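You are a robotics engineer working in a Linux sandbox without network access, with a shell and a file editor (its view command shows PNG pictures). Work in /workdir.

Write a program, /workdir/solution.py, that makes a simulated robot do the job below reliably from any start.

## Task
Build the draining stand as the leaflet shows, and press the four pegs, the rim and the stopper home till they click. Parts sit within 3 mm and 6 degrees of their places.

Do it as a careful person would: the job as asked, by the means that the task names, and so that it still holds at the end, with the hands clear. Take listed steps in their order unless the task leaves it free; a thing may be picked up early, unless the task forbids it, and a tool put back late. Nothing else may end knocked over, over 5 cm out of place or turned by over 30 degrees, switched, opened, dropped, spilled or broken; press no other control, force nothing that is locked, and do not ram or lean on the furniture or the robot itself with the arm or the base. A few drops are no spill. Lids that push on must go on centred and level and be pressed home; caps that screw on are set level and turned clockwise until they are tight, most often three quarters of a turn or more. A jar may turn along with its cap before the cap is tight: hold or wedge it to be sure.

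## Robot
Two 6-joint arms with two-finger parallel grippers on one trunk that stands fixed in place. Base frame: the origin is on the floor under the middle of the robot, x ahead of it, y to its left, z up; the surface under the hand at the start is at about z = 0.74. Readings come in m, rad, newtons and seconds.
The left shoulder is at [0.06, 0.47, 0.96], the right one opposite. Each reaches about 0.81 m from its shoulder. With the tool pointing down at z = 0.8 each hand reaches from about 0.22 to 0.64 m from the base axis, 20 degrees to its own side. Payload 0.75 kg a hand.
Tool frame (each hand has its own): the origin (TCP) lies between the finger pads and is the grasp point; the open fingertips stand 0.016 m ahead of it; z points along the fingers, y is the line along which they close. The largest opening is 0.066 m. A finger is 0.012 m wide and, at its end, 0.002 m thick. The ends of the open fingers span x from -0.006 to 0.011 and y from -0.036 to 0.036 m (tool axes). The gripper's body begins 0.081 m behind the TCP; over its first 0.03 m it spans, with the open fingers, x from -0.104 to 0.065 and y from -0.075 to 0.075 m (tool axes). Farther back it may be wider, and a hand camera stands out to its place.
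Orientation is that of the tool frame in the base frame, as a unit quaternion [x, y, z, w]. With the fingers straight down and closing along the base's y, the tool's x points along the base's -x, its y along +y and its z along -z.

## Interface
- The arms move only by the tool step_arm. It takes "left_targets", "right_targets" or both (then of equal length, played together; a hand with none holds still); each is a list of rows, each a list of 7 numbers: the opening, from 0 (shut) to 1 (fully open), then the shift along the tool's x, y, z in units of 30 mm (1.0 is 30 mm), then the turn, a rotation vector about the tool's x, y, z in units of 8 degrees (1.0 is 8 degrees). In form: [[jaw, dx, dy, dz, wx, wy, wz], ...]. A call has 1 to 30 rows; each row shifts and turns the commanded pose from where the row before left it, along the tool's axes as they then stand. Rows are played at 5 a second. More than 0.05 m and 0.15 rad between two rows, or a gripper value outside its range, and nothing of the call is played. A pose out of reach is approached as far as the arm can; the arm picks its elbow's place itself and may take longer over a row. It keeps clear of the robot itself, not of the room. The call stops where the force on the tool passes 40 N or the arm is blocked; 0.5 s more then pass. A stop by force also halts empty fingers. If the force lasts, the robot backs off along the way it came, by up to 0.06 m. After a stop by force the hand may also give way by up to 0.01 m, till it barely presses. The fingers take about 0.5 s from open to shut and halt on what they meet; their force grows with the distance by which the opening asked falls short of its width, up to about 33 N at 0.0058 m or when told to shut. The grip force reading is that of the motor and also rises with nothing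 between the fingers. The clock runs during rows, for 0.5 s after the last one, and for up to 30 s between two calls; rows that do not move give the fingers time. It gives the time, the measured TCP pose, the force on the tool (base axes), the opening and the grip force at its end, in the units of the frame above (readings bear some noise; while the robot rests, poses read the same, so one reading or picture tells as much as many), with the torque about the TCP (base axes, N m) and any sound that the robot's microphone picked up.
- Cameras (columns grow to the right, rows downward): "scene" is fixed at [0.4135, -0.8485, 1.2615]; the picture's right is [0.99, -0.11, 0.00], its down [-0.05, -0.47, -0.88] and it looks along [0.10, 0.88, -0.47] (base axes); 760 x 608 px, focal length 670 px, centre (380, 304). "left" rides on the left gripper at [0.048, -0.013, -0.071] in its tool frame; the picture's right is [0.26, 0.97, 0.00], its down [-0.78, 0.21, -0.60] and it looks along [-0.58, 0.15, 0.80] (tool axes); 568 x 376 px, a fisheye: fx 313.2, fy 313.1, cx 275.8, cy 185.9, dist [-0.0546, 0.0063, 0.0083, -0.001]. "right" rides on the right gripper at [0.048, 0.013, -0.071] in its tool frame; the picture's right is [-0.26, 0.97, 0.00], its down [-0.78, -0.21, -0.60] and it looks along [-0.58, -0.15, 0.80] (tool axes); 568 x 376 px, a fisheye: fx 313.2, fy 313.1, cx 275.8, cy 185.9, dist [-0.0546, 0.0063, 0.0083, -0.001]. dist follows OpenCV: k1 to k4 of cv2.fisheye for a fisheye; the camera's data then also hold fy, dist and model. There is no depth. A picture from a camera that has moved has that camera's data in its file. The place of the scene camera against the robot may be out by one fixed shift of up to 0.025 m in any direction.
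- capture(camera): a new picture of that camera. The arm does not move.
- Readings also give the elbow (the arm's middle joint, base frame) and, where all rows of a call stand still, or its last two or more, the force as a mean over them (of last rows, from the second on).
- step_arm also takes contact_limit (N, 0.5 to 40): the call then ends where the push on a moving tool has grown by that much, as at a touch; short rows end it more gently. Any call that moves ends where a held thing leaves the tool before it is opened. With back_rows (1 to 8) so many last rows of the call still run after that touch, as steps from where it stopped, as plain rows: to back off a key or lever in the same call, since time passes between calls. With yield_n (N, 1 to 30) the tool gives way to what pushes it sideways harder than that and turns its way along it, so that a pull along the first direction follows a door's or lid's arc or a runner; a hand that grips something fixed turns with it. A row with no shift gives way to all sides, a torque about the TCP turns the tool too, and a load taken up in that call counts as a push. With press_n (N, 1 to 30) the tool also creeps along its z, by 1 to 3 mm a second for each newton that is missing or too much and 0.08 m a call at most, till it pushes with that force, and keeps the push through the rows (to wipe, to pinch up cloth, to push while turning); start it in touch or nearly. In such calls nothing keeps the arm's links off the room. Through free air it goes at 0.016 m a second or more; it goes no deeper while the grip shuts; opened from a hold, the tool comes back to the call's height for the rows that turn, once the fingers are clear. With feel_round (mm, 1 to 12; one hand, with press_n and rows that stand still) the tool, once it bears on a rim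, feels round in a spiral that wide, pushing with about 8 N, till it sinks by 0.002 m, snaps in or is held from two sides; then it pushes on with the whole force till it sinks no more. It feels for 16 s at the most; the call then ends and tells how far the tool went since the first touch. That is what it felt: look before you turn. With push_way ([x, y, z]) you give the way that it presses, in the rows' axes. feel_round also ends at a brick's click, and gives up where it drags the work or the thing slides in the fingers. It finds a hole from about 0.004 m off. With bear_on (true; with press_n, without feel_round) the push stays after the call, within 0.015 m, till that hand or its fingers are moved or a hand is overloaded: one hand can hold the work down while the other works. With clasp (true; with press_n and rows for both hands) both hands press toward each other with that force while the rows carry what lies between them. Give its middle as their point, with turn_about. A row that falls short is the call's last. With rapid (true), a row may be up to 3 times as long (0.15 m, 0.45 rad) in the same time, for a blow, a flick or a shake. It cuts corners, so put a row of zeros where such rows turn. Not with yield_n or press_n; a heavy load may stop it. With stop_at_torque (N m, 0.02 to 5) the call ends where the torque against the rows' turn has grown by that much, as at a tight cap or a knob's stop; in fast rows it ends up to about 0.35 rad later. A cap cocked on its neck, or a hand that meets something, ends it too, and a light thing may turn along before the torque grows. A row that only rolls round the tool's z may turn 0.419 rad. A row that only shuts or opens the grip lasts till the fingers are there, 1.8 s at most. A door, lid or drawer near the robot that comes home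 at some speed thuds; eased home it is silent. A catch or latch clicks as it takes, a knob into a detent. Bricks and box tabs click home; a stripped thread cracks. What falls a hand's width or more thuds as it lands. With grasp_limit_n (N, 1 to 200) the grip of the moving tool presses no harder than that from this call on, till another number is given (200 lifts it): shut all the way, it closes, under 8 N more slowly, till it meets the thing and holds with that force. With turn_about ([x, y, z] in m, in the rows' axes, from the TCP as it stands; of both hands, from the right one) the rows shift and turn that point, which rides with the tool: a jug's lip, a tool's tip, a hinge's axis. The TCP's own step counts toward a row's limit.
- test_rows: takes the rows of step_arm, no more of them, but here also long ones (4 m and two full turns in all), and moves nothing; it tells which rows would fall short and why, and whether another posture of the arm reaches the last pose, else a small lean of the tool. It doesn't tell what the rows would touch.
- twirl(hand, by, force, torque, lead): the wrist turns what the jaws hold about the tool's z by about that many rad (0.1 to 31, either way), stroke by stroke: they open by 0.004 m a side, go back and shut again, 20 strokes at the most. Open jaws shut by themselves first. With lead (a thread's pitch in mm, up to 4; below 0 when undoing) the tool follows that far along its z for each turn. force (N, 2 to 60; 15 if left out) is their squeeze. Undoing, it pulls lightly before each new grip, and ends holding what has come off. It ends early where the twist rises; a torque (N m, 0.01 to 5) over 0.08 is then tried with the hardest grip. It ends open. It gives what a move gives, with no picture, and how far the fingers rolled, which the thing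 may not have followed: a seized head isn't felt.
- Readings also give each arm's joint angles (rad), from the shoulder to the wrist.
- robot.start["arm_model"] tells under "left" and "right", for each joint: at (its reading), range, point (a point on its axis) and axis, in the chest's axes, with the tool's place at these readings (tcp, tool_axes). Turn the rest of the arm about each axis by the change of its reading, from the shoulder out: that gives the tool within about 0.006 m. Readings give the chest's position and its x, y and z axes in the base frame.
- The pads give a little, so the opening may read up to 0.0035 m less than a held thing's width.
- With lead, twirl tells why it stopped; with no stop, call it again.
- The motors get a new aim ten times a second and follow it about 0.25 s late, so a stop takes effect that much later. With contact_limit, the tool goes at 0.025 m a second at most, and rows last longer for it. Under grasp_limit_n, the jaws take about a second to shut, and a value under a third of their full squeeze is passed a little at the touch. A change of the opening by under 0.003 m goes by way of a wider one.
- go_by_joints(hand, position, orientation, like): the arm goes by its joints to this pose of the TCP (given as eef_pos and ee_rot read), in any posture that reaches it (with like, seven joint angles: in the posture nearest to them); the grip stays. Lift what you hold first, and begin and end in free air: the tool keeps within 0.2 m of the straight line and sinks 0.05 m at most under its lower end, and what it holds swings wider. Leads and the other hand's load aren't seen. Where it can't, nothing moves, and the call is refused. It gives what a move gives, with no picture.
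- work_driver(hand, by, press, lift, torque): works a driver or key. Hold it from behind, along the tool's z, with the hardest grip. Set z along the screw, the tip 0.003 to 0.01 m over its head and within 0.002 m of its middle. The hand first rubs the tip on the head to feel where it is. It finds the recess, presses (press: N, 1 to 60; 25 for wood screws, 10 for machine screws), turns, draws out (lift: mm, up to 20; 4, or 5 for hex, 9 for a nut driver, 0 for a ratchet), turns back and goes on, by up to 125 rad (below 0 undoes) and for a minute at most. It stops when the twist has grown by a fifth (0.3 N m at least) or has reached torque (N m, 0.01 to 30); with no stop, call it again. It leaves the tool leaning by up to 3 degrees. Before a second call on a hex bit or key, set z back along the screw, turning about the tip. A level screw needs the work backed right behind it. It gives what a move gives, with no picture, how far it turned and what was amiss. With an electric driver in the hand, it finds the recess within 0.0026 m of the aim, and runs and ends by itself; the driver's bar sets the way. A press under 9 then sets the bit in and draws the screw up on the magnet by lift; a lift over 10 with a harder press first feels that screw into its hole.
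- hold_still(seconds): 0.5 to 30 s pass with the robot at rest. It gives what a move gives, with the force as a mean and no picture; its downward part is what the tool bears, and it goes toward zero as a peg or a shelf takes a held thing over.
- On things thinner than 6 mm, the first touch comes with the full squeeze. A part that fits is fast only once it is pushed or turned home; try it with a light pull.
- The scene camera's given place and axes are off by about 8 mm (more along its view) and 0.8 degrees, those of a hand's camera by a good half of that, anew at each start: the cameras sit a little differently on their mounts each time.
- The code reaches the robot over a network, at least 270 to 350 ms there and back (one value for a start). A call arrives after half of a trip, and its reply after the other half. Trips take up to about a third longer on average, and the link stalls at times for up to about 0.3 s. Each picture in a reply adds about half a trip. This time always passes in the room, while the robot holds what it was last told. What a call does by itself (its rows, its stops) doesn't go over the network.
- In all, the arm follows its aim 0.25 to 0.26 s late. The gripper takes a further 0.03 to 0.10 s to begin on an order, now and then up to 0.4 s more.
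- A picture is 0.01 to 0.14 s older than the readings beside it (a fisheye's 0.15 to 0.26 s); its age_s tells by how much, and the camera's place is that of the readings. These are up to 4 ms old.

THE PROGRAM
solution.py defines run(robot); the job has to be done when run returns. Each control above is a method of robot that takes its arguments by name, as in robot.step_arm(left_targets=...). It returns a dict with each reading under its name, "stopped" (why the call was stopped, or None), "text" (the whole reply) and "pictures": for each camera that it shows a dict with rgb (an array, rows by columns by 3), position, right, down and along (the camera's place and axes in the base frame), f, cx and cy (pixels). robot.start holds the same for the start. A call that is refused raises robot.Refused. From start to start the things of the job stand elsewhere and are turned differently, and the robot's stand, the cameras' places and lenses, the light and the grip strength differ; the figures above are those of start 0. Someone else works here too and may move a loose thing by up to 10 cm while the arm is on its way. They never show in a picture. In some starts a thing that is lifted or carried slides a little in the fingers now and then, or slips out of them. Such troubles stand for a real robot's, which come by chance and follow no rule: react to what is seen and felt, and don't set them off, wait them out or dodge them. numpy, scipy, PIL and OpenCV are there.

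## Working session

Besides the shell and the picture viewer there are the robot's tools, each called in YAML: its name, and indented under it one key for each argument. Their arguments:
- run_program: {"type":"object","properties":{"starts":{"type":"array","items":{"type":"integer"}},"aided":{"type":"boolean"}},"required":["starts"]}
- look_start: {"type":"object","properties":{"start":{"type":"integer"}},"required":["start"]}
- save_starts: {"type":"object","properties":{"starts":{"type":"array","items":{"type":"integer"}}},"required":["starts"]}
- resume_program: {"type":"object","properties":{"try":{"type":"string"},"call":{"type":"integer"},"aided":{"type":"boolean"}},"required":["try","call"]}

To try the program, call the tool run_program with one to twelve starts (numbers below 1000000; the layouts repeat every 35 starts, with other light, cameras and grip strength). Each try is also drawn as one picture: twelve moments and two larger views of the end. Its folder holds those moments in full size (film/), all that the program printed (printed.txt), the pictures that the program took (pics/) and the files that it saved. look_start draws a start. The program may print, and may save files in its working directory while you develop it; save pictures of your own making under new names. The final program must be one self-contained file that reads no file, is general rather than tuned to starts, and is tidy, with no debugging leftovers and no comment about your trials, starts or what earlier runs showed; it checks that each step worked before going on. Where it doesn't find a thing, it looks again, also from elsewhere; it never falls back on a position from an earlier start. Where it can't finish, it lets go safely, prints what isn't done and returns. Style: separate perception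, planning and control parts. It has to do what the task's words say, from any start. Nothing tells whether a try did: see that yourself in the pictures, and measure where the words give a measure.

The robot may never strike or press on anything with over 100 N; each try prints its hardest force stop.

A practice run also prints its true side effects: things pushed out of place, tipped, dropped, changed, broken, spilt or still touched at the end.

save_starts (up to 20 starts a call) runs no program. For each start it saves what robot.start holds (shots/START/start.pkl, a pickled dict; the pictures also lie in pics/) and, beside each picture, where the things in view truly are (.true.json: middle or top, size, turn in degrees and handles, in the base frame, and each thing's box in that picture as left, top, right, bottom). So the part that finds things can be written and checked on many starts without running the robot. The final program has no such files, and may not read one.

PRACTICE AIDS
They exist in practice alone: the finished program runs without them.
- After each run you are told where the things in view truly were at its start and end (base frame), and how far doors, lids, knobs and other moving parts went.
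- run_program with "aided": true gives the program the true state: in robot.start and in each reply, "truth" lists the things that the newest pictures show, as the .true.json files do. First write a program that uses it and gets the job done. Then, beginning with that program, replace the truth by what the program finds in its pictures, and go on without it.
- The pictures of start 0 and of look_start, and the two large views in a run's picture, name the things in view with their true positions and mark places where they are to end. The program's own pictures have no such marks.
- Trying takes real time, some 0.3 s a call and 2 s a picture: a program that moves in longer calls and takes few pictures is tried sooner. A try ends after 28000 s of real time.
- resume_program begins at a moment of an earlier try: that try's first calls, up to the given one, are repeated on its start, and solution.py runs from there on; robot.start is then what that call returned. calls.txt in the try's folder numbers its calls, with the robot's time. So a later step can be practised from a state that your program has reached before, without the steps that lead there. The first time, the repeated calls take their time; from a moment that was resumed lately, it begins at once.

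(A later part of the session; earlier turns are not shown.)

```bash
cd /workdir; cat src/j_grasping.py
```

```text
from i_planning import *  # DEV
# ======================================================================================
# Planning, part 3: how to grip a thing so that it can be both picked up and put in its place.
# ======================================================================================

DOWNWARD = turn(EY * np.pi)
HOVER = 45 * MM
LEANS = np.r_[np.arange(-170, 181, 10), -45, 45, -135, 135] * DEG


@dataclass
class Grasp:
    """A pose of the tool in a thing's frame, and the opening with which the fingers come to it."""
    arm: Arm
    hold: Hold
    tool: np.ndarray
    gap: float
    cost: float = 0.0

    @property
    def width(self):
        return self.hold.width * MM


def spins(kind):
    """The turns about its axis after which a part fits as well as before."""
    count = 24 if kind.round else kind.folds
    return pose(rotation=about_z(np.arange(count) * 2 * np.pi / count))


def ends(kind):
    """The ways up in which a part fits: the sleeve's ends are alike."""
    return [np.eye(4)] + [pose(EZ * kind.shape.high[2], UPTURNED)] * (kind is SLEEVE)


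def gripping(hold, leans, half_turns=0):
    """The poses of the tool, in a thing's frame, that take a hold at some leans."""
    point = pose(np.array(hold.point) * MM, hold.axes @ hold.skew @ about_z(half_turns * np.pi) @ about_y(leans) @ DOWNWARD)
    return point @ pose((-PINCH[0], 0, hold.depth * MM - FINGER_END))


def openings(hold):
    return [min((hold.width + spare) * MM, OPENING) for spare in (17, 9)]


def awkwardness(arm, tools, rise):
    """The cost of the postures at poses of the tool and straight above them; infinite where out of reach."""
    low, high = arm.solve(tools), arm.solve(shifted(tools, rise * EZ))
    fine = within_limits(arm, low) & within_limits(arm, high) & (tools[..., 2, 2] < -0.15) & (np.abs(tools[..., 2, 1]) < 0.85) \
        & (np.abs(high - low).max(axis=-1) < 0.7)
    lean = np.arccos(np.clip(-tools[..., 2, 2], -1, 1))
    return np.where(fine, strain(arm, np.nan_to_num(low)) + 0.3 * strain(arm, np.nan_to_num(high)) + 0.8 * lean ** 2, np.inf)


def ways_out(tools):
    """The ways on which open fingers can leave a thing: straight up, or back along themselves."""
    return np.broadcast_to(EZ, tools[..., :3, 2].shape), -tools[..., :3, 2]


def gaps_along(room, tools, ways, shares):
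    """The clearances at some shares of the way from each of some poses of the tool to where it hovers."""
    postures = room.arm.solve(shifted(tools[:, None], HOVER * ways[:, None] * np.array(shares)[:, None])).reshape(-1, 6)
    return np.where(np.isnan(postures).any(axis=1), -FAR, room.clearance(np.nan_to_num(postures))).reshape(len(tools), -1)


def way_out(room):
    """The way on which an empty hand leaves where it is: up, unless it would catch on something there."""
    tools = room.arm.tool()[None]
    up, back = (gaps_along(room, tools, ways, np.linspace(0.1, 1, 10)).min() for ways in ways_out(tools))
    return ways_out(tools)[int(up < min(back, 2 * MM) - 1.5 * MM)][0]


def tightness(room, tools, ways, least):
    """The cost of having little room at poses of the tool and on some ways from them; infinite with less than the least."""
    gaps = gaps_along(room, tools, ways, (0, 0.3, 1))
    fine = gaps.min(axis=1) > least
    if fine.any():
        fine[fine] = gaps_along(room, tools[fine], ways[fine], (0.15, 0.47, 0.65, 0.82)).min(axis=1) > least
    return np.where(fine, 0.5 * ramp(-gaps[:, 0], -4 * MM, 0) + 0.5 * ramp(-gaps[:, 1], -5 * MM, 0), np.inf)


def cheapest(room, tools, costs, least, leaving):
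    """The index and the whole cost of the best among poses of the tool, for coming down to them or for leaving them."""
    best = (None, np.inf)
    order = np.argsort(costs)[:np.isfinite(costs).sum()]
    for batch in np.array_split(order, len(order) // 4 + 1):
        if not len(batch) or costs[batch[0]] > best[1] - 0.3:
            break
        up, back = ways_out(tools[batch])
        total = costs[batch] + tightness(room, tools[batch], up, least)
        if leaving and np.isinf(total).all():
            total = costs[batch] + tightness(room, tools[batch], back, least) + 0.3
        if total.min() < best[1]:
            best = (batch[np.argmin(total)], total.min())
    return best


def release_gap(width):
    return min(width + 8 * MM, OPENING)


def choose_grasp(scene, arm, thing, places, source, holds, beat, margin):
    """The best grasp of a thing, at its pose or at source, with which it can be put at one of some places; None if there is none."""
    kind, source, families = thing.kind, thing.pose if source is None else source, []
    holds = holds or kind.holds + kind.fallen_holds * bool(source[2, 2] < 0.95)
    for end, hold, half_turns in itertools.product(ends(kind), holds, range(2 if kind is BASE else 1)):
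        tools = spins(kind) @ gripping(hold, LEANS, half_turns)[:, None]
        picks = source @ end @ tools
        pick_costs = awkwardness(arm, picks, HOVER)
        able = hold.cost + pick_costs.min(axis=1) < beat
        if able.any():
            puts = (places[:, None] @ tools[able, None]).reshape(able.sum(), -1, 4, 4) if len(places) else picks[able]
            put_costs = awkwardness(arm, puts, HOVER + kind.entry * MM) if len(places) else np.zeros(puts.shape[:2])
            families += [(hold.cost + costs[0].min() + costs[1].min(), hold, *poses, costs) for poses, costs in
                         zip(zip(picks[able], puts), zip(pick_costs[able], put_costs))]
    best, rooms = None, {}

    def room(gap, putting):
        if (gap, putting) not in rooms:
            rooms[gap, putting] = Room(scene, arm, gap, scene.stand() if putting and kind is BASE else (thing,), alone=True)
            rooms[gap, putting].obstacles += [(thing.shape, place) for place in (places if putting else [source])]
        return rooms[gap, putting]

    for least, hold, picks, puts, costs in sorted(families, key=lambda family: family[0]):
        if least >= (best.cost - 0.4 if best else beat):
            break
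        put_cost = cheapest(room(release_gap(hold.width * MM), True), puts, costs[1], margin, True)[1] if len(places) else 0
        for narrow, gap in enumerate(openings(hold) if np.isfinite(put_cost) else ()):
            k, pick_cost = cheapest(room(gap, False), picks, costs[0], margin, False)
            cost = hold.cost + pick_cost + put_cost + 0.3 * narrow
            if cost < (best.cost if best else beat):
                best = Grasp(arm, hold, inverse(source) @ picks[k], gap, cost)
    return best


def choose_placing(scene, thing, place):
    """Of a place for a held thing and its like turns, the one that its arm can best put it at; None if there is none."""
    arm, kind = thing.holder, thing.kind
    options = np.concatenate([place @ spins(kind) @ end for end in ends(kind)])
    tools = options @ inverse(thing.unknown.value)
    costs = awkwardness(arm, tools, HOVER + kind.entry * MM) + 0.05 * np.nan_to_num(np.abs(arm.solve(tools) - arm.joints).max(axis=1))
    room = Room(scene, arm, release_gap(arm.gap), load=False, alone=True)
    room.obstacles.append((thing.shape, place))
    k, _ = cheapest(room, tools, costs, -1.5 * MM, True)
    return None if k is None else options[k]


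def choose_landing(scene, thing, places):
    """The first of some places on the table at which a held thing can be let go, and how far above it; (None, 0) if there is none."""
    for place, drop in ((place, drop * MM) for place in places for drop in (0, 4, 8, 13)):
        chosen = choose_placing(scene, thing, shifted(place, drop * EZ))
        if chosen is not None:
            return shifted(chosen, -drop * EZ), drop
    return None, 0


def best_grasp(scene, thing, places, source=None, holds=None, beat=np.inf, margin=0.8 * MM):
    """The best grasp of a thing with either of the free arms."""
    best, at = None, (thing.pose if source is None else source)[:3, 3]
    for arm in sorted(scene.free_arms(), key=lambda each: norm(each.chain.shoulder - at)):
        best = choose_grasp(scene, arm, thing, places, source, holds, best.cost - 0.3 if best else beat, margin) or best
    return best


def any_grasp(scene, thing):
    """A grasp that gets a thing out of a tight spot, if need be askew and with the fingers brushing what lies beside it."""
    kind, holds = thing.kind, thing.kind.holds + thing.kind.fallen_holds
    holds += tuple(replace(hold, cost=hold.cost + abs(angle) / 20, skew=about(angle * DEG)) for hold in holds
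                   for about in [about_x] * (kind is not HOOP) + [about_z] * (not kind.round) for angle in (-18, 18, -32, 32))
    return best_grasp(scene, thing, (), holds=holds) or best_grasp(scene, thing, (), holds=holds, margin=-2 * MM)


# ======================================================================================
# Planning, part 4: where the base should stand for a step, and where things can be put aside.
# ======================================================================================


ELBOW_ROOM = Shape([], [Tube(0, 110, -50, 100)])        # kept free round a thing that is to be picked up


def gap_between(shape, place, bodies):
    """The distance of a thing from the nearest of some others."""
    points, gaps = carry(place, shape.skin[::2]), [1.0]
    for other, other_place in bodies:
        if norm(carry(other_place, other.middle) - carry(place, shape.middle)) < other.size + shape.size + 0.06:
            gaps.append(other.distance(carry(inverse(other_place), points)).min())
    return min(gaps)


def lanes(scene, shift):
    """The room that the base sweeps on its way, ahead or back and then sideways, as obstacles."""
    block = carry(scene.base.pose, corners(*BASE.shape.high[:2] / MM, 0, 100) * MM)
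    stops = [block, block + shift * EX, block + shift]
    return [(Shape([], [Hull(np.vstack(leg))]), np.eye(4)) for leg in zip(stops, stops[1:])]


def in_the_way(scene, shift):
    """The things that the base would run into."""
    swept, standing = lanes(scene, shift), lanes(scene, 0 * shift)
    return [thing for thing in scene.known(scene.mat, *scene.stand()) if not (thing.holder or thing.rests_on)
            and (gap := gap_between(thing.shape, thing.pose, swept)) < 5 * MM
            and gap < gap_between(thing.shape, thing.pose, standing) - 1 * MM]


def haul_grasp(scene, shift):
    """The best grasp of a wall of the base that lies across its way; pulling is better than pushing."""
    place = scene.base.pose
    facing = [unit(place[:3, :3] @ np.multiply(hold.point, (1, 1, 0))) @ unit(shift) for hold in WALL_HOLDS]
    holds = [replace(hold, cost=0.5 * (1 - way)) for hold, way in zip(WALL_HOLDS, facing) if abs(way) > 0.7]
    return best_grasp(scene, scene.base, shifted(place, shift)[None], holds=holds)


def legs_of(shift):
    return [leg for leg in (shift * EX, shift * EY) if norm(leg)]


def can_haul(scene, shift):
    before, possible = scene.belief.state(), True
    with scene.without(in_the_way(scene, shift)):
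        for leg in legs_of(shift):
            possible = possible and haul_grasp(scene, leg) is not None
            scene.shake(scene.stand(), np.zeros((6, 6)), pose(leg))
    scene.belief.restore(before)
    return possible


def seat_effort(scene, arm, step, earlier, shifts):
    """How awkward a step is at best after each of some shifts of the base, with only the stand and some earlier steps' parts in the way."""
    kind, efforts = step.part.kind, [np.full(len(shifts), 6.0)]
    turned = step.release_place @ spins(kind)[::2 if kind.round else 1, None]
    for hold in kind.holds:
        room = Room(scene, arm, release_gap(hold.width * MM), load=False, alone=True)
        room.obstacles = [(thing.shape, thing.pose) for thing in scene.stand()] + [(other.part.shape, other.place) for other in earlier]
        tools = (turned @ gripping(hold, LEANS[np.abs(LEANS) < 1.1])).reshape(-1, 4, 4)
        tools = shifted(tools[room.around(tools) > 0], shifts[:, None])
        efforts.append(hold.cost + awkwardness(arm, tools, HOVER + kind.entry * MM).min(axis=1, initial=np.inf))
    return np.min(efforts, axis=0)


def choose_shift(scene, steps):
    """By how much the base is best slid for some steps; it is to stay on the mat."""
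    slack = (inverse(scene.mat.pose) @ scene.base.pose)[0, 3] - BASE.shape.high[1] + MAT.shape.high[0] - 6 * MM
    backs = [0.0] + [way for way in (0.5 * slack, slack) if way > 0.025] if slack > -0.015 else [slack]
    sideways = [0.0] + [side * way for way in (0.03, 0.045, 0.07, 0.1, 0.13) for side in (1, -1)]
    shifts = np.array([(-x, y, 0) for x in backs for y in sideways])
    efforts = np.array([np.min([seat_effort(scene, arm, step, steps[:number], shifts) for arm in near_arms(scene, step.part)], axis=0)
                        for number, step in enumerate(steps)]) ** 2
    costs = efforts.max(axis=0) + 0.5 * efforts.mean(axis=0) + 0.8 * np.count_nonzero(shifts, axis=1)
    costs += [sum(np.inf if thing in scene.holders else 0.5 for thing in in_the_way(scene, shift)) for shift in shifts]
    return next((shifts[k] for k in np.argsort(costs) if np.isfinite(costs[k]) and can_haul(scene, shifts[k])), np.zeros(3))


def free_spots(scene, thing, rotations, keep_out, users):
    """Poses in which a thing would rest flat and clear of all else; first those that are handy for some arms that may use it."""
    shape, mat = thing.shape, scene.mat.pose
    bodies = scene.bodies(thing, scene.mat) + scene.surroundings() + lanes(scene, np.zeros(3))
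    bringers, options = near_arms(scene, thing), []
    for x, y in itertools.product(np.arange(-0.14, 0.25, 0.025), np.arange(-0.5, 0.53, 0.025)):
        at = carry(mat, (x, y, 0))
        stretch = [max(min(norm((at - arm.chain.shoulder)[:2]) for arm in arms) - 0.48, 0) for arms in (bringers, users)]
        options.append((np.dot((3, 2), stretch) + 0.6 * norm(at - thing.middle) + 0.6 * norm(at - scene.base.middle), at))
    for _, at in sorted(options, key=lambda option: option[0]):
        if min(other.distance(carry(inverse(place), at[None] + 10 * MM * EZ))[0] for other, place in bodies) < 30 * MM:
            continue
        for rotation in rotations:
            place = resting(shape, rotation, at[0], at[1], scene.level(at))
            outline = carry(place, corners(*(shape.high - shape.middle)[:2] / MM + 6, 0, shape.high[2] / MM) * MM)
            around = (outline[:, None] + corners(20, 20, 0, 0) * MM * (scene.level(at) < MAT_TOP)).reshape(-1, 3)
            on_table = carry(inverse(mat), outline)[:, 0].min() > -MAT.shape.high[0] - 5 * MM
            if on_table and np.ptp(scene.level(around)) == 0 and gap_between(shape, place, bodies) > 24 * MM \
                    and gap_between(shape, place, keep_out) > 15 * MM:
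                yield place


def staging_ways(thing):
    """The ways up in which a thing may be let go, none less upright than it is, each with the way up in which it then rests."""
    kind, upright = thing.kind, max(end[2, 2] * thing.pose[2, 2] for end in ends(thing.kind))
    ways = [(rest, rest) for number, rest in enumerate(kind.rests) if number == 0 or rest[2, 2] > upright - 0.3]
    return ways + [(about_x(kind.topples), UPRIGHT)] * bool(kind.topples and upright < 0.5)


def plan_staging(scene, thing, seat, keep_out=(), straight_on=False):
    """The cost, a grasp and a free spot for putting a thing aside; if it is to go straight on to its seat, the cost is that of both moves."""
    kind, users = thing.kind, arms_near(scene, seat[:3, 3], 0.06)
    best, least = (np.inf, None, None), best_grasp(scene, thing, ())
    for number, (way, rest) in enumerate(staging_ways(thing) if least else ()):
        yaws = [0] if kind.round and abs(way[2, 2]) > 0.9 else np.arange(0, 180 if way[2, 2] > 0.9 else 360, 30) * DEG
        for tried, place in enumerate(itertools.islice(free_spots(scene, thing, about_z(np.array(yaws)) @ way, keep_out, users), 0, 750, 5)):
            if best[0] < least.cost + 0.3 or (best[1] and tried >= 30):
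                break
            level, reach = scene.level(place[:3, 3]), min(norm(place[:3, 3] - arm.chain.shoulder) for arm in users)
            cost = 0.2 * number + 0.4 * (level < MAT_TOP) + 3 * max(reach - 0.6, 0)
            first = best_grasp(scene, thing, place[None], beat=best[0] - cost - 0.2)
            if first and straight_on:
                landed = resting(kind.shape, place[:3, :3] @ way.T @ rest, *carry(place, kind.shape.middle)[:2], level)
                second = best_grasp(scene, thing, seat[None], landed, beat=best[0] - cost - first.cost)
                cost += second.cost if second else np.inf
            if first and cost + first.cost < best[0]:
                best = (cost + first.cost, first, place)
    return best


def entangled(scene, thing):
    """Whether a loose thing lies on the base or against something else."""
    return not thing.rests_on and gap_between(thing.shape, thing.pose, scene.bodies(thing, scene.mat) + lanes(scene, np.zeros(3))) < 4 * MM


def crowding(scene, thing):
    """The fewest of its nearest neighbours without which a thing could be picked up."""
    loose = [other for other in scene.known(thing, scene.mat, *scene.holders, *scene.stand()) if not other.holder]
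    nearest = sorted(loose, key=lambda other: norm(other.middle - thing.middle))[:4]
    for group in (group for count in range(5) for group in itertools.combinations(nearest, count)):
        with scene.without(group):
            if best_grasp(scene, thing, (), beat=3):
                return group
    return ()


# ======================================================================================
# Planning, part 5: the steps of the leaflet.
# ======================================================================================


def feet_of(kind, place):
    """The points on which a part stands at a pose."""
    upturned = kind is SLEEVE and place[2, 2] < 0
    return carry(place, np.array(kind.feet) * MM + upturned * kind.shape.high[2] * EZ)


@dataclass(eq=False)
class Step:
    """A part and its seat on the base. The parts of the carriers form that seat."""
    base: Thing
    part: Thing
    seat: np.ndarray
    carriers: tuple = ()
    clicked: bool = False
    presses: int = 0            # how often the part has been pushed with all the force that is used

    @property
    def done(self):
        return self.part.rests_on is self.base

    @property
    def place(self):
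        """Where the part belongs, given how the carriers have come to sit."""
        drifts = [step.part.middle - carry(step.place, step.part.shape.middle) for step in self.carriers]
        return shifted(self.base.pose @ self.seat, np.mean(drifts or [np.zeros(3)], axis=0).clip(-1.5 * MM, 1.5 * MM) * (1, 1, 0))

    @property
    def release_place(self):
        return shifted(self.place, self.part.kind.drop * MM * EZ)

    def errors(self):
        """How far the part's feet are beside their places, how far the higher one is above its place, and how much it leans."""
        kind, place = self.part.kind, self.part.pose
        feet, homes = feet_of(kind, place), feet_of(kind, self.place)
        offsets = min(feet - homes, feet - homes[::-1], key=norm)
        lean = angle_between(place[:3, 2] * (np.sign(place[2, 2]) if kind is SLEEVE else 1), EZ)
        return np.linalg.norm(offsets[:, :2], axis=1).max(), offsets[:, 2].max(), lean

    @property
    def height(self):
        return self.errors()[1]

    @property
    def engaged(self):
        """Whether the part has passed the mouth of its seat."""
        beside, above, lean = self.errors()
        return beside < 5 * MM and above < (self.part.kind.entry - 4) * MM and lean < 8 * DEG

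    @property
    def home(self):
        beside, above, lean = self.errors()
        return beside < 2.8 * MM and abs(above) < 2.8 * MM and lean < 5 * DEG

    @property
    def fast(self):
        """Whether a part that clicks has done so, or has stood several hard pushes without."""
        return self.clicked or not self.part.kind.clicks or self.presses >= 3

    def tool(self, turned, height):
        """The tool's pose that holds the part some millimetres above its seat, turned as it is in a given pose."""
        kind = self.part.kind
        shift = feet_of(kind, self.place).mean(axis=0) - feet_of(kind, turned).mean(axis=0) + height * MM * EZ
        return shifted(turned, shift) @ inverse(self.part.unknown.value)

    def nearest_place(self):
        """Of the like poses in which the part is home, the one nearest to its present pose."""
        kind, now = self.part.kind, self.part.pose
        end = max(ends(kind), key=lambda option: option[2, 2] * now[2, 2])
        if kind.round:
            return pose((self.place @ end)[:3, 3], turn_between(now[:3, 2], end[:3, 2]) @ now[:3, :3])
        return min(self.place @ spins(kind), key=lambda option: norm(difference(option, now)[3:]))


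def arms_near(scene, point, leeway):
    """The arm that is nearest to a point, and the other one too if it is about as near."""
    reach = {arm: norm(arm.chain.shoulder - point) for arm in scene.arms}
    return [arm for arm in sorted(reach, key=reach.get) if reach[arm] < min(reach.values()) + leeway]


def near_arms(scene, thing):
    """The arm that holds a thing, or else those that are near it."""
    return [thing.holder] if thing.holder else arms_near(scene, thing.middle, 0.15)


def leaflet(scene):
    """The steps in the leaflet's order, in three stretches; for each stretch the base may stand elsewhere."""
    def steps(parts, seats, carriers=()):
        shoulder = near_arms(scene, parts[0])[0].chain.shoulder
        parts = sorted(parts, key=lambda part: (not part.found, norm(part.middle - scene.base.middle)))
        seats = sorted(seats, key=lambda place: -norm((scene.base.pose @ place)[:3, 3] - shoulder))
        return [Step(scene.base, part, place, carriers) for part, place in zip(parts, seats)]

    rails, sleeve, bar = steps(scene.rails, RAIL_SEATS), steps([scene.sleeve], [SLEEVE_SEAT]), steps([scene.bar], [BAR_SEAT])
    return [rails + steps(scene.hoops, HOOP_SEATS, rails),
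            steps([scene.grid], [GRID_SEAT]) + sleeve + steps([scene.rim], [RIM_SEAT], sleeve) + steps([scene.stopper], [STOPPER_SEAT]),
            bar + steps(scene.pegs, PEG_SEATS, bar)]
```

```bash
cd /workdir; cat src/i_planning.py src/k_control.py
```

```text
from h_finding import *  # DEV
# ======================================================================================
# Planning, part 1: room to move, and ways through it.
# ======================================================================================

FAR = 40 * MM               # clearances are not told beyond this
TRAVEL_ROOM = 22 * MM       # kept on the way, save near its ends
MAX_SPAN = 0.598            # from the shoulder to the wrist

FINGER_POINTS = np.vstack([Hull(hull).surface(spacing * MM) for hull, spacing in zip(finger_hulls(0)[::2], (7, 13, 14))])
BODY_POINTS = {side: np.vstack([Hull(hull).surface(17 * MM) for hull in body_hulls(side)]) for side in (1, -1)}


# The forearm is flat near the wrist: balls at shares of the way to the elbow, and so far to the side along the wrist's axis.
FOREARM = np.array([(share, side * MM) for share in np.arange(0, 0.95, 0.075) for side in ((-28, 0, 28) if share < 0.4 else (0,))])
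FOREARM_RADIUS = 27 * MM


def gripper_points(arm, gap):
    """Points on the gripper in the tool's frame, and the room that each needs: none at the fingertips."""
    finger = FINGER_POINTS + (0, gap / 2, 0)
    points = np.vstack([finger, finger * (1, -1, 1), BODY_POINTS[arm.side]])
    return points, 7 * MM * ramp(-points[:, 2], 0, 80 * MM)


def arm_body(arm, joints=None):
    """An arm as an obstacle: shapes with their poses."""
    elbow, wrist, tool = arm.links(arm.joints if joints is None else joints)
    line = np.vstack([np.linspace(wrist, elbow, 10), np.linspace(elbow, arm.chain.shoulder, 10)])
    return [(gripper_shape(arm.side, round(arm.gap, 2)), tool), (Shape([], [Beads(line / MM, 48)]), np.eye(4))]


@lru_cache(maxsize=None)
def gripper_shape(side, gap):
    return Shape([], [Hull(hull) for hull in finger_hulls(gap) + body_hulls(side)])


def within_limits(arm, joints):
    """Which postures lie inside the joints' ranges, with the elbow and the wrist still bent."""
    low, high = arm.chain.limits.T + [[0.04], [-0.04]]
    span = np.linalg.norm(arm.chain.links(np.nan_to_num(joints))[1] - arm.chain.shoulder, axis=-1)
    return np.all((joints > low) & (joints < high), axis=-1) & (joints[..., 4] > 0.2) & (span < MAX_SPAN)


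def strain(arm, joints):
    """How awkward postures are: 0 in the middle of the reach, about 1 at its ends."""
    span = np.linalg.norm(arm.chain.links(joints)[1] - arm.chain.shoulder, axis=-1)
    return ramp(span, 0.55, MAX_SPAN) ** 2 + ramp(-joints[..., 4], -0.6, -0.2) ** 2 \
        + ramp(np.abs(joints[..., 5]), 2.4, 3.0) ** 2 + ramp(np.abs(joints[..., 3]), 1.2, 2.4) ** 2 + ramp(joints[..., 4], 1.9, 2.2)


class Room:
    """How far an arm stays from everything else. With load, what it holds counts as part of it."""

    def __init__(self, scene, arm, gap=None, ignore=(), load=True, alone=False):
        self.scene, self.arm, held = scene, arm, scene.held(arm)
        self.points, self.radii = gripper_points(arm, arm.gap if gap is None else gap)
        if held and load:
            skin = carry(held.unknown.value, held.shape.skin)
            self.points, self.radii = np.vstack([self.points, skin]), np.r_[self.radii, np.zeros(len(skin))]
        self.obstacles = scene.bodies(held, *ignore) + ([] if alone else arm_body(scene.other(arm)))
        self.obstacles += scene.surroundings()
        self.floor = TABLE_TOP + 0.125 * scene.searching

    def clearance(self, joints):
        """The clearance at each of many postures."""
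        elbow, wrist, tools = self.arm.links(joints)
        return self.around(tools, wrist[:, None] + FOREARM @ np.stack([elbow - wrist, unit(np.cross(elbow - wrist, tools[:, :3, 2]))], axis=1))

    def around(self, tools, forearms=None):
        """The clearance of the gripper at each of many poses, and of the forearm if its balls are given."""
        points, radii = self.points @ np.swapaxes(tools[:, :3, :3], 1, 2) + tools[:, None, :3, 3], self.radii
        if forearms is not None:
            points, radii = np.concatenate([points, forearms], axis=1), np.r_[radii, np.full(len(FOREARM), FOREARM_RADIUS)]
        radii = np.tile(radii, len(tools))
        flat = points.reshape(-1, 3)
        gaps = np.minimum(flat[:, 2] - self.floor, np.maximum(flat[:, 0] - 0.2, flat[:, 2] - 0.88)) - radii
        for shape, place in self.obstacles:
            middle, half = carry(place, shape.middle), np.abs(place[:3, :3]) @ (shape.high - shape.middle) + FAR + 10 * MM
            near = np.flatnonzero(np.abs(flat[:, 2] - middle[2]) < half[2])
            near = near[(np.abs(flat[near, 1] - middle[1]) < half[1]) & (np.abs(flat[near, 0] - middle[0]) < half[0])]
            if len(near):
                gaps[near] = np.minimum(gaps[near], shape.distance(carry(inverse(place), flat[near])) - radii[near])
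        return np.minimum(gaps.reshape(len(tools), -1).min(axis=1), FAR)


def sweep_length(arm, a, b):
    """About how far the fastest point of the gripper travels between postures."""
    first, second = arm.chain.forward(a), arm.chain.forward(b)
    twist = np.linalg.norm(first[..., :3, :3] - second[..., :3, :3], axis=(-2, -1)) / np.sqrt(2)
    return np.linalg.norm(first[..., :3, 3] - second[..., :3, 3], axis=-1) + 0.11 * twist


def joint_line(arm, a, b, spacing):
    rough = np.linspace(a, b, 9)
    return np.linspace(a, b, int(sweep_length(arm, rough[:-1], rough[1:]).sum() / spacing) + 2)


def straight_line(arm, start, goal, spacing):
    """The postures along a straight way between two poses of the tool."""
    step = difference(goal, start)
    count = int((norm(step[:3]) + 0.11 * norm(step[3:])) / spacing) + 1
    return arm.solve(np.array([nudged(start, step * t) for t in np.arange(1, count + 1) / count]))


def raised(arm, joints, height, way=EZ):
    """A posture with the tool farther along some way, drawn toward the shoulder if need be; None if there is none."""
    wrist, tool = arm.links(joints)[1:]
    inward = unit((arm.chain.shoulder - wrist) * (1, 1, 0))
    options = arm.solve(shifted(tool, height * way + np.outer(np.arange(0, 0.5, 0.05) * height, inward)))
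    fine = within_limits(arm, options) & (np.abs(options - joints).max(axis=1) < 1.2)
    return options[np.argmax(fine)] if fine.any() else None


def hazards(scene, thing, postures):
    """How much harm the fall of a held thing would do at each of some postures: from high up, onto other things or off the table."""
    places = thing.holder.tool(postures) @ thing.unknown.value
    middles = places[:, :3, :3] @ thing.shape.middle + places[:, :3, 3]
    fall = np.maximum((places[:, 2, :3] @ thing.shape.skin[::4].T).min(axis=1) + places[:, 2, 3] - MAT_TOP, 0)
    below = middles * (1, 1, 0) + (MAT_TOP + 10 * MM) * EZ
    nearest = np.min([shape.bounds.distance(carry(inverse(place), below)) for shape, place in scene.bodies(thing, scene.mat)], axis=0)
    inland = carry(inverse(scene.mat.pose), middles)[:, 0] - TABLE_FRONT
    return 1 + fall / 0.02 + 3 * ramp(-nearest, -0.05, 0) + 20 * ramp(-inland, -0.07 - fall, 0)


def risks(scene, thing, ways):
    """The hazards of a held thing, summed along each of some ways."""
    lines = np.linspace(ways[:, :-1], ways[:, 1:], 7, axis=2)
    lengths = sweep_length(thing.holder, lines[:, :, :-1], lines[:, :, 1:])
    halfway = (lines[:, :, :-1] + lines[:, :, 1:]) / 2
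    return np.sum(lengths * hazards(scene, thing, halfway.reshape(-1, 6)).reshape(lengths.shape), axis=(1, 2)) \
        + 0.05 * np.count_nonzero(lengths[:, :, 0], axis=1)


def low_points(room, thing, goal, random, count=150):
    """Free postures beside the straight way of a held thing, in which it is turned as at the start, as at the goal or in between."""
    arm, middle = room.arm, carry(thing.unknown.value, thing.shape.middle)
    shares = random.uniform(0.1, 0.9, (count, 1))
    turned = arm.tool(arm.joints + np.clip(shares + random.integers(-1, 2, (count, 1)), 0, 1) * (goal - arm.joints))[:, :3, :3]
    points = thing.middle + shares * (carry(arm.tool(goal), middle) - thing.middle) + random.normal((0, 0, 0.015), (0.06, 0.05, 0.02), (count, 3))
    postures = arm.solve(pose(points - turned @ middle, turned))
    postures = postures[within_limits(arm, postures)]
    return postures[room.clearance(postures) > TRAVEL_ROOM] if len(postures) else postures


def ways_to(room, goal):
    """Ways to a posture, each by five postures: the simple ones first or, with a load, those on which its fall would do least harm."""
    arm, start, held, random = room.arm, room.arm.joints, room.scene.held(room.arm), np.random.default_rng(0)
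    ups, downs = ([end] + [q for q in (raised(arm, end, h) for h in (0.025, 0.05, 0.1, 0.16)) if q is not None] for end in (start, goal))
    pairs = sorted(itertools.product(range(len(ups)), range(len(downs))), key=sum)
    ways = [(start, ups[i], ups[i], downs[k], goal) for i, k in pairs]
    for attempt in range(60):
        up, down = ups[random.integers(len(ups))], downs[random.integers(len(downs))]
        via = up + random.uniform(0, 1, 6) * (down - up) + random.normal(0, 0.1 + attempt / 150, 6) - (0, 0.35, -0.25, 0, 0, 0)
        ways += [(start, up, via, down, goal)] * bool(within_limits(arm, via))
    if not held:
        return np.array(ways)
    ways = np.array(ways + [(start, ups[i], via, downs[k], goal) for via in low_points(room, held, goal, random) for i, k in pairs[:6]])
    return ways[np.argsort(risks(room.scene, held, ways))]


def route(room, goal):
    """Legs through free air from the arm's posture to another, each as postures and clearances; None if there is no way."""
    arm, ends, legs = room.arm, np.array([room.arm.joints, goal]), {}
    at_ends = np.minimum(room.clearance(ends), TRAVEL_ROOM)

    def leg(a, b):
        key = (a.tobytes(), b.tobytes())
        if key not in legs:
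            line = joint_line(arm, a, b, 14 * MM)
            need = np.min([at_end + 0.25 * np.maximum(sweep_length(arm, line, end) - 20 * MM, 0) for end, at_end in zip(ends, at_ends)], axis=0)
            room_left = room.clearance(line)
            legs[key] = (line, room_left) if np.all(room_left > np.minimum(need, TRAVEL_ROOM) - 2.5 * MM) else None
        return legs[key]

    for way in ways_to(room, goal):
        stretches = [(a, b) for a, b in zip(way, way[1:]) if norm(a - b) > 1e-6]
        if all(leg(a, b) for a, b in stretches):
            return [leg(a, b) for a, b in stretches]
    return None


# ======================================================================================
# Planning, part 2: where to look from.
# ======================================================================================


def looking(arm, eye, target):
    """The posture that puts the hand's camera at one point with another in the clear upper part of its picture."""
    along = unit(np.subtract(target, eye))
    right = unit(np.cross(EZ, along))
    camera = pose(eye, np.c_[right, np.cross(along, right), along] @ turn(-EX * 8 * DEG))
    return arm.solve(camera @ inverse(arm.mount.value))


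def seen_from(scene, arm, joints, points, own=()):
    """Which of some points the hand's camera would see at a posture; own are the things that they lie on."""
    camera = arm.tool(joints) @ arm.mount.value
    eye = camera[:3, 3]
    shown = arm.lens.open_at(arm.lens.pixels(carry(inverse(camera), points)), 20)
    bodies = scene.bodies(scene.mat, *own) + arm_body(scene.other(arm))
    shown[shown] = ~hidden(bodies, eye, points[shown] + 3 * MM * unit(eye - points[shown]), 0)
    return shown


def view_worth(scene, arm, joints, points, own, beside):
    """How much a posture's view tells about some points; best from near by, and across the line of sight from beside."""
    way = points.mean(axis=0) - (arm.tool(joints) @ arm.mount.value)[:3, 3]
    worth = seen_from(scene, arm, joints, points, own).mean() ** 1.5 * min(0.15 / norm(way), 1)
    worth *= 1 - 0.5 * ramp(-unit(way)[2], 0.7, 1.0) - 0.5 * ramp(unit(way)[2], -0.3, -0.1)
    for eye in beside:
        worth *= 0.35 + 0.65 * ramp(angle_between(way, points.mean(axis=0) - eye), 0.1, 0.9)
    return worth


def vantage(scene, arm, points, own, beside, keep_off, random, nearest=0.13):
    """A free posture from which the hand's camera sees some points well, with its worth; keep_off are further obstacles."""
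    count = 4000
    lean = np.c_[random.normal(0, 0.55, (count, 2)), np.zeros(count)]
    axes = Rotation.from_rotvec(lean).as_matrix() @ about_z(random.uniform(-np.pi, np.pi, count)) @ UPTURNED @ arm.mount.value[:3, :3]
    ways = unit(np.c_[random.uniform(-0.35, 0.35, count), random.uniform(-0.4, 0.05, count), np.ones(count)])
    distances = random.uniform(nearest, 0.34, count)
    sights = np.einsum("nij,nj->ni", axes, ways)
    joints = arm.solve(pose(points.mean(axis=0) - distances[:, None] * sights, axes) @ inverse(arm.mount.value))
    fine = within_limits(arm, joints) & (sights[:, 2] < -0.2)
    joints, distances = joints[fine], distances[fine]
    effort = 1 + 0.08 * np.abs(joints - arm.joints).max(axis=1) + 0.1 * strain(arm, joints)
    room = Room(scene, arm, OPENING)
    room.obstacles += list(keep_off)
    best, order, tried = (None, 0.0, 0.0), np.argsort(distances * effort), 0
    for batch in np.array_split(order, len(order) // 40 + 1):
        if tried > 45 or not len(batch):
            break
        for k in batch[room.clearance(joints[batch]) > 25 * MM]:
            worth = view_worth(scene, arm, joints[k], points, own, beside)
            tried += 1
            if worth / effort[k] > best[2]:
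                best = (joints[k], worth, worth / effort[k])
    return best[:2]
from j_grasping import *  # DEV
# ======================================================================================
# Control, part 1: moving a soft arm with friction to where it is truly wanted.
# ======================================================================================

STIFFNESS = np.array([60, 110, 165, 15, 37, 10.0])      # N m per rad
JITTER = scatter(0.35 * MM, 2.5e-3)                     # of the motors' aim
ROW_SHIFT, ROW_TURN = 0.03, 8 * DEG                     # the units of a row
MAX_SHIFT, MAX_TURN, MAX_ROWS = 0.047, 0.14, 30


class Setback(Exception):
    """A step did not go as planned."""


class DeadEnd(Setback):
    """A setback that is unlikely to go away with another try."""


class Trail:
    """A Kalman filter over how far each joint trails its aim, and over the error with which that aim is reckoned here.

    The rows of its terms are friction, more friction under load, sag under load, and what changes from place to place.
    """

    USUAL = np.array([(2.5, 10, 4.5, 1, 2.3, 1), (0, 16, 2, 0, 0, 0), (0, -34, -4, 0, -5, 0), (0, 0, 0, 0, 0, 0)]) * 1e-3
    SPREAD = np.array([(1.2, 3, 2, 0.7, 1, 0.7), (0, 3, 1, 0, 0, 0), (0, 8, 6, 8, 6, 0), (1, 2, 1.5, 1.2, 1.2, 1.2)]) * 1e-3
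    LOCAL, AIM = slice(18, 24), slice(24, 30)

    def __init__(self, arm):
        self.arm, self.terms = arm, self.USUAL.copy()
        self.covariance = np.diag(np.r_[self.SPREAD.ravel() ** 2, np.zeros(6)])
        self.doubt_aim(8 * MM, 12e-3)

    def doubt_aim(self, shift, angle):
        self.covariance[self.AIM], self.covariance[:, self.AIM] = 0, 0
        to_origin = lever(self.arm.tool()[:3, 3], np.zeros(3))
        self.covariance[self.AIM, self.AIM] = to_origin @ scatter(shift, angle) @ to_origin.T

    def factors(self, joints, heading):
        load = self.arm.loads(joints)
        return np.stack(np.broadcast_arrays(heading, heading * np.abs(load), load, 1), axis=-2)

    def lead(self, joints, heading):
        """By how much the aims must lead postures whose joints head one way (1), the other (-1) or nowhere (0)."""
        return np.sum(self.factors(joints, heading) * self.terms, axis=-2)

    def wander(self, travel):
        keep = np.exp(-travel / SLACK_RANGE)
        self.terms[3] *= keep
        self.covariance[self.LOCAL] *= keep
        self.covariance[:, self.LOCAL] *= keep
        self.covariance[self.LOCAL, self.LOCAL] += np.diag(self.SPREAD[3] ** 2) * (1 - keep ** 2)

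    def learn(self, aim, heading):
        """Learns from where the joints came to rest behind an aim; returns the motion that corrects the reckoned aim."""
        joints, chain, moved = self.arm.joints, self.arm.chain, np.abs(heading) > 0.99
        to_joints = np.linalg.inv(chain.jacobian(joints))
        rows = np.hstack([*map(np.diag, self.factors(joints, heading)), to_joints @ lever(np.zeros(3), chain.forward(joints)[:3, 3])])[moved]
        noise = (to_joints @ JITTER @ to_joints.T + 1e-6 * np.eye(6))[moved][:, moved]
        excess, spread = (aim - joints - self.lead(joints, heading))[moved], rows @ self.covariance @ rows.T
        oddness = excess @ np.linalg.solve(spread + noise, excess) / max(len(excess), 1)
        gain = self.covariance @ rows.T @ np.linalg.inv(spread + noise * (1 + (oddness / 3) ** 2))
        change = gain @ excess
        self.covariance -= gain @ rows @ self.covariance
        self.terms += change[:24].reshape(4, 6)
        if oddness > 5:
            self.covariance[self.AIM, self.AIM] *= 2
        hook('trail', self, oddness, chain.jacobian(joints) @ (aim - joints - self.lead(joints, heading)))  # DEV
        return nudged(np.eye(4), -change[self.AIM])


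class Ear:
    """Keeps in mind whether a click has been heard."""

    def __init__(self):
        self.clicked = False

    def listen(self, reply):
        self.clicked |= any(line.startswith("heard") and ("snap" in line or "click" in line) for line in reply["text"].splitlines())
        if 'heard' in reply: hook('say', f'   heard {reply["heard"]}')  # DEV
        return reply


class Hand:
    """Drives one arm, and keeps track of the aim that the robot holds for it."""

    def __init__(self, robot, scene, arm, ear):
        self.robot, self.scene, self.arm, self.ear = robot, scene, arm, ear
        self.aim, self.jaw, self.trail = arm.told_tool(robot.start), 1.0, Trail(arm)
        self.reply, self.width = robot.start, 0.0

    def read(self, reply):
        self.reply = self.ear.listen(reply)
        for arm in self.scene.arms:
            arm.move_to(arm.chain.backward(arm.told_tool(reply)))
            arm.gap = float(reply[arm.name + "_finger_gap"])

    def rows_to(self, aims, jaws):
        rows, last = [], self.aim
        for aim, jaw in zip(aims, jaws):
            step = difference(aim, last)
            count = int(max(norm(step[:3]) / MAX_SHIFT, norm(step[3:]) / MAX_TURN)) + 1
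            for between in [nudged(last, step * k / count) for k in range(1, count + 1)]:
                local = inverse(last) @ between
                rows.append(([float(jaw), *map(float, local[:3, 3] / ROW_SHIFT), *map(float, turn_of(local[:3, :3]) / ROW_TURN)], between))
                last = between
        return rows

    def play(self, aims, jaws):
        """Sends aims, as the robot reckons poses, one to a row."""
        rows = self.rows_to(aims, jaws)
        for first in range(0, len(rows), MAX_ROWS):
            chunk = rows[first:first + MAX_ROWS]
            try:
                self.read(self.robot.step_arm(**{self.arm.name + "_targets": [row for row, _ in chunk]}))
            except self.robot.Refused as refusal:
                raise Setback(f"a move of the {self.arm.name} arm was refused: {refusal}") from None
            self.aim, self.jaw = chunk[-1][1], chunk[-1][0][0]
            stopped, held = self.reply["stopped"], self.scene.held(self.arm)
            if stopped:
                self.guess_aim()
            if held and (self.arm.gap < 0.5 * self.width or "left the tool" in (stopped or "")):
                held.lose()
                raise Setback(f"the {held.kind.name} slipped out of the fingers")
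            if stopped:
                raise Setback(f"the {self.arm.name} arm was {stopped}")

    def guess_aim(self):
        """After a stop the aim is only known from the load on the motors."""
        name, chain, joints = self.arm.name, self.arm.chain, self.arm.joints
        torques = chain.jacobian(joints).T @ np.r_[self.reply[name + "_contact_force"], self.reply[name + "_torque"]]
        self.aim = chain.forward(joints + self.trail.lead(joints, 0) - torques / STIFFNESS)
        self.trail.doubt_aim(5 * MM, 10e-3)

    def follow(self, postures, gap=None, push=None, last_gap=None):
        """Goes through postures, leading each joint by its friction.

        The fingers take the one gap before the move and the other at its end. It ends with the motors
        relaxed or, given a push (N), bearing down with about that.
        """
        chain, trail, start = self.arm.chain, self.trail, self.arm.joints
        trail.wander(norm(postures[-1] - start))
        heading = np.clip(np.diff(np.vstack([start, postures]), axis=0) / 0.6e-3, -1, 1)
        aims = postures + trail.lead(postures, heading)
        if push is None:
            ending = [aims[-1], aims[-1], postures[-1] + trail.lead(postures[-1], heading[-1] * (0.3, 0.3, 0.3, 1, 1, 1))]
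        else:
            jacobian = chain.jacobian(postures[-1])
            sinking = np.clip(np.linalg.solve(jacobian, np.r_[-EZ, 0, 0, 0]) / 0.4, -1, 1)
            edge = postures[-1] + trail.lead(postures[-1], sinking)
            ending = [edge - share * push * jacobian[2] / STIFFNESS for share in (0.6, 1, 1)]
        jaw = self.jaw if gap is None else gap / OPENING
        poses = [self.aim] * int(jaw != self.jaw) + list(chain.forward(np.vstack([aims, ending])))
        self.play(poses, [jaw] * (len(poses) - 2) + [jaw if last_gap is None else last_gap / OPENING] * 2)
        if push is None:
            self.aim = trail.learn(aims[-1], heading[-1]) @ self.aim

    def travel(self, goal, gap=None):
        """Goes through free air to a posture, slowly where there is little room; the fingers have a gap when it is there."""
        legs = route(Room(self.scene, self.arm, min(self.arm.gap, gap or OPENING)), goal)
        if legs is None:
            raise Setback(f"the {self.arm.name} arm has no free way")
        postures = []
        for line, clearance in legs:
            pace = np.clip(1.3 * np.minimum(clearance[:-1], clearance[1:]), 12 * MM, 45 * MM)
            steps = np.maximum(sweep_length(self.arm, line[:-1], line[1:]) / pace, np.abs(np.diff(line, axis=0)).max(axis=1) / 0.13)
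            clock = np.r_[0, np.cumsum(steps)]
            ticks = np.linspace(0, clock[-1], int(clock[-1]) + 2)[1:]
            ticks = np.r_[ticks[:-1], clock[-1] - 0.2 * ticks[0], clock[-1]]
            postures.append(np.array([np.interp(ticks, clock, column) for column in line.T]).T)
        self.follow(np.vstack(postures or [goal]), gap if gap and gap < self.arm.gap - 2 * MM else None, last_gap=gap)

    def glide(self, goal, spacing=12 * MM, **options):
        """Takes the tool straight to a true pose."""
        postures = straight_line(self.arm, self.arm.tool(), goal, spacing)
        if np.isnan(postures).any() or np.abs(np.diff(np.vstack([self.arm.joints, postures]), axis=0)).max() > 0.5:
            raise Setback(f"the {self.arm.name} arm cannot reach along a straight way")
        self.follow(postures, **options)

    def settle(self, goal, tolerance, point=np.zeros(3), tries=3, **options):
        """Glides to a true pose, and corrects until a point that rides on the tool is near enough to its place."""
        for _ in range(tries):
            self.glide(goal, 9 * MM, **options)
            miss = carry(self.arm.tool(), point) - carry(goal, point)
            hook('say', f'   settle {miss.reshape(-1) * 1e3}')  # DEV
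            if np.linalg.norm(miss * (1, 1, 0.6), axis=-1).max() < tolerance:
                break
        return miss

    def widest(self, joints, gap):
        """The full opening if there is room to open that far at a posture, else the given gap."""
        rooms = [Room(self.scene, self.arm, wider) for wider in np.linspace(gap, OPENING, 4)[1:]]
        return OPENING if min(room.clearance(joints[None])[0] for room in rooms) > 4 * MM else gap

    def rise(self, height):
        """Goes straight up, or as nearly so as the arm reaches; empty fingers take their best way out and open wide if they have room."""
        goal = raised(self.arm, self.arm.joints, height, EZ if self.scene.held(self.arm) else way_out(Room(self.scene, self.arm)))
        if goal is None:
            raise Setback(f"the {self.arm.name} arm cannot rise")
        self.glide(self.arm.tool(goal), 9 * MM, last_gap=self.widest(goal, self.jaw * OPENING) if self.jaw else None)

    def shut(self):
        self.play([self.aim] * 2, [0, 0])
        self.width = self.arm.gap

    def relax(self):
        """Takes the load off the motors where the hand is."""
        self.play([self.unloaded_aim()] * 2, [self.jaw] * 2)

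    def open(self, gap):
        """Relaxes, and then opens the fingers."""
        self.play([self.unloaded_aim()] * 4, [self.jaw] * 2 + [gap / OPENING] * 2)

    def unloaded_aim(self):
        return self.arm.chain.forward(self.arm.joints + self.trail.lead(self.arm.joints, 0))

    def snap(self):
        """A view from where the hand is."""
        return self.scene.view(self.arm, self.ear.listen(self.robot.capture(camera=self.arm.name))["pictures"][self.arm.name])
```

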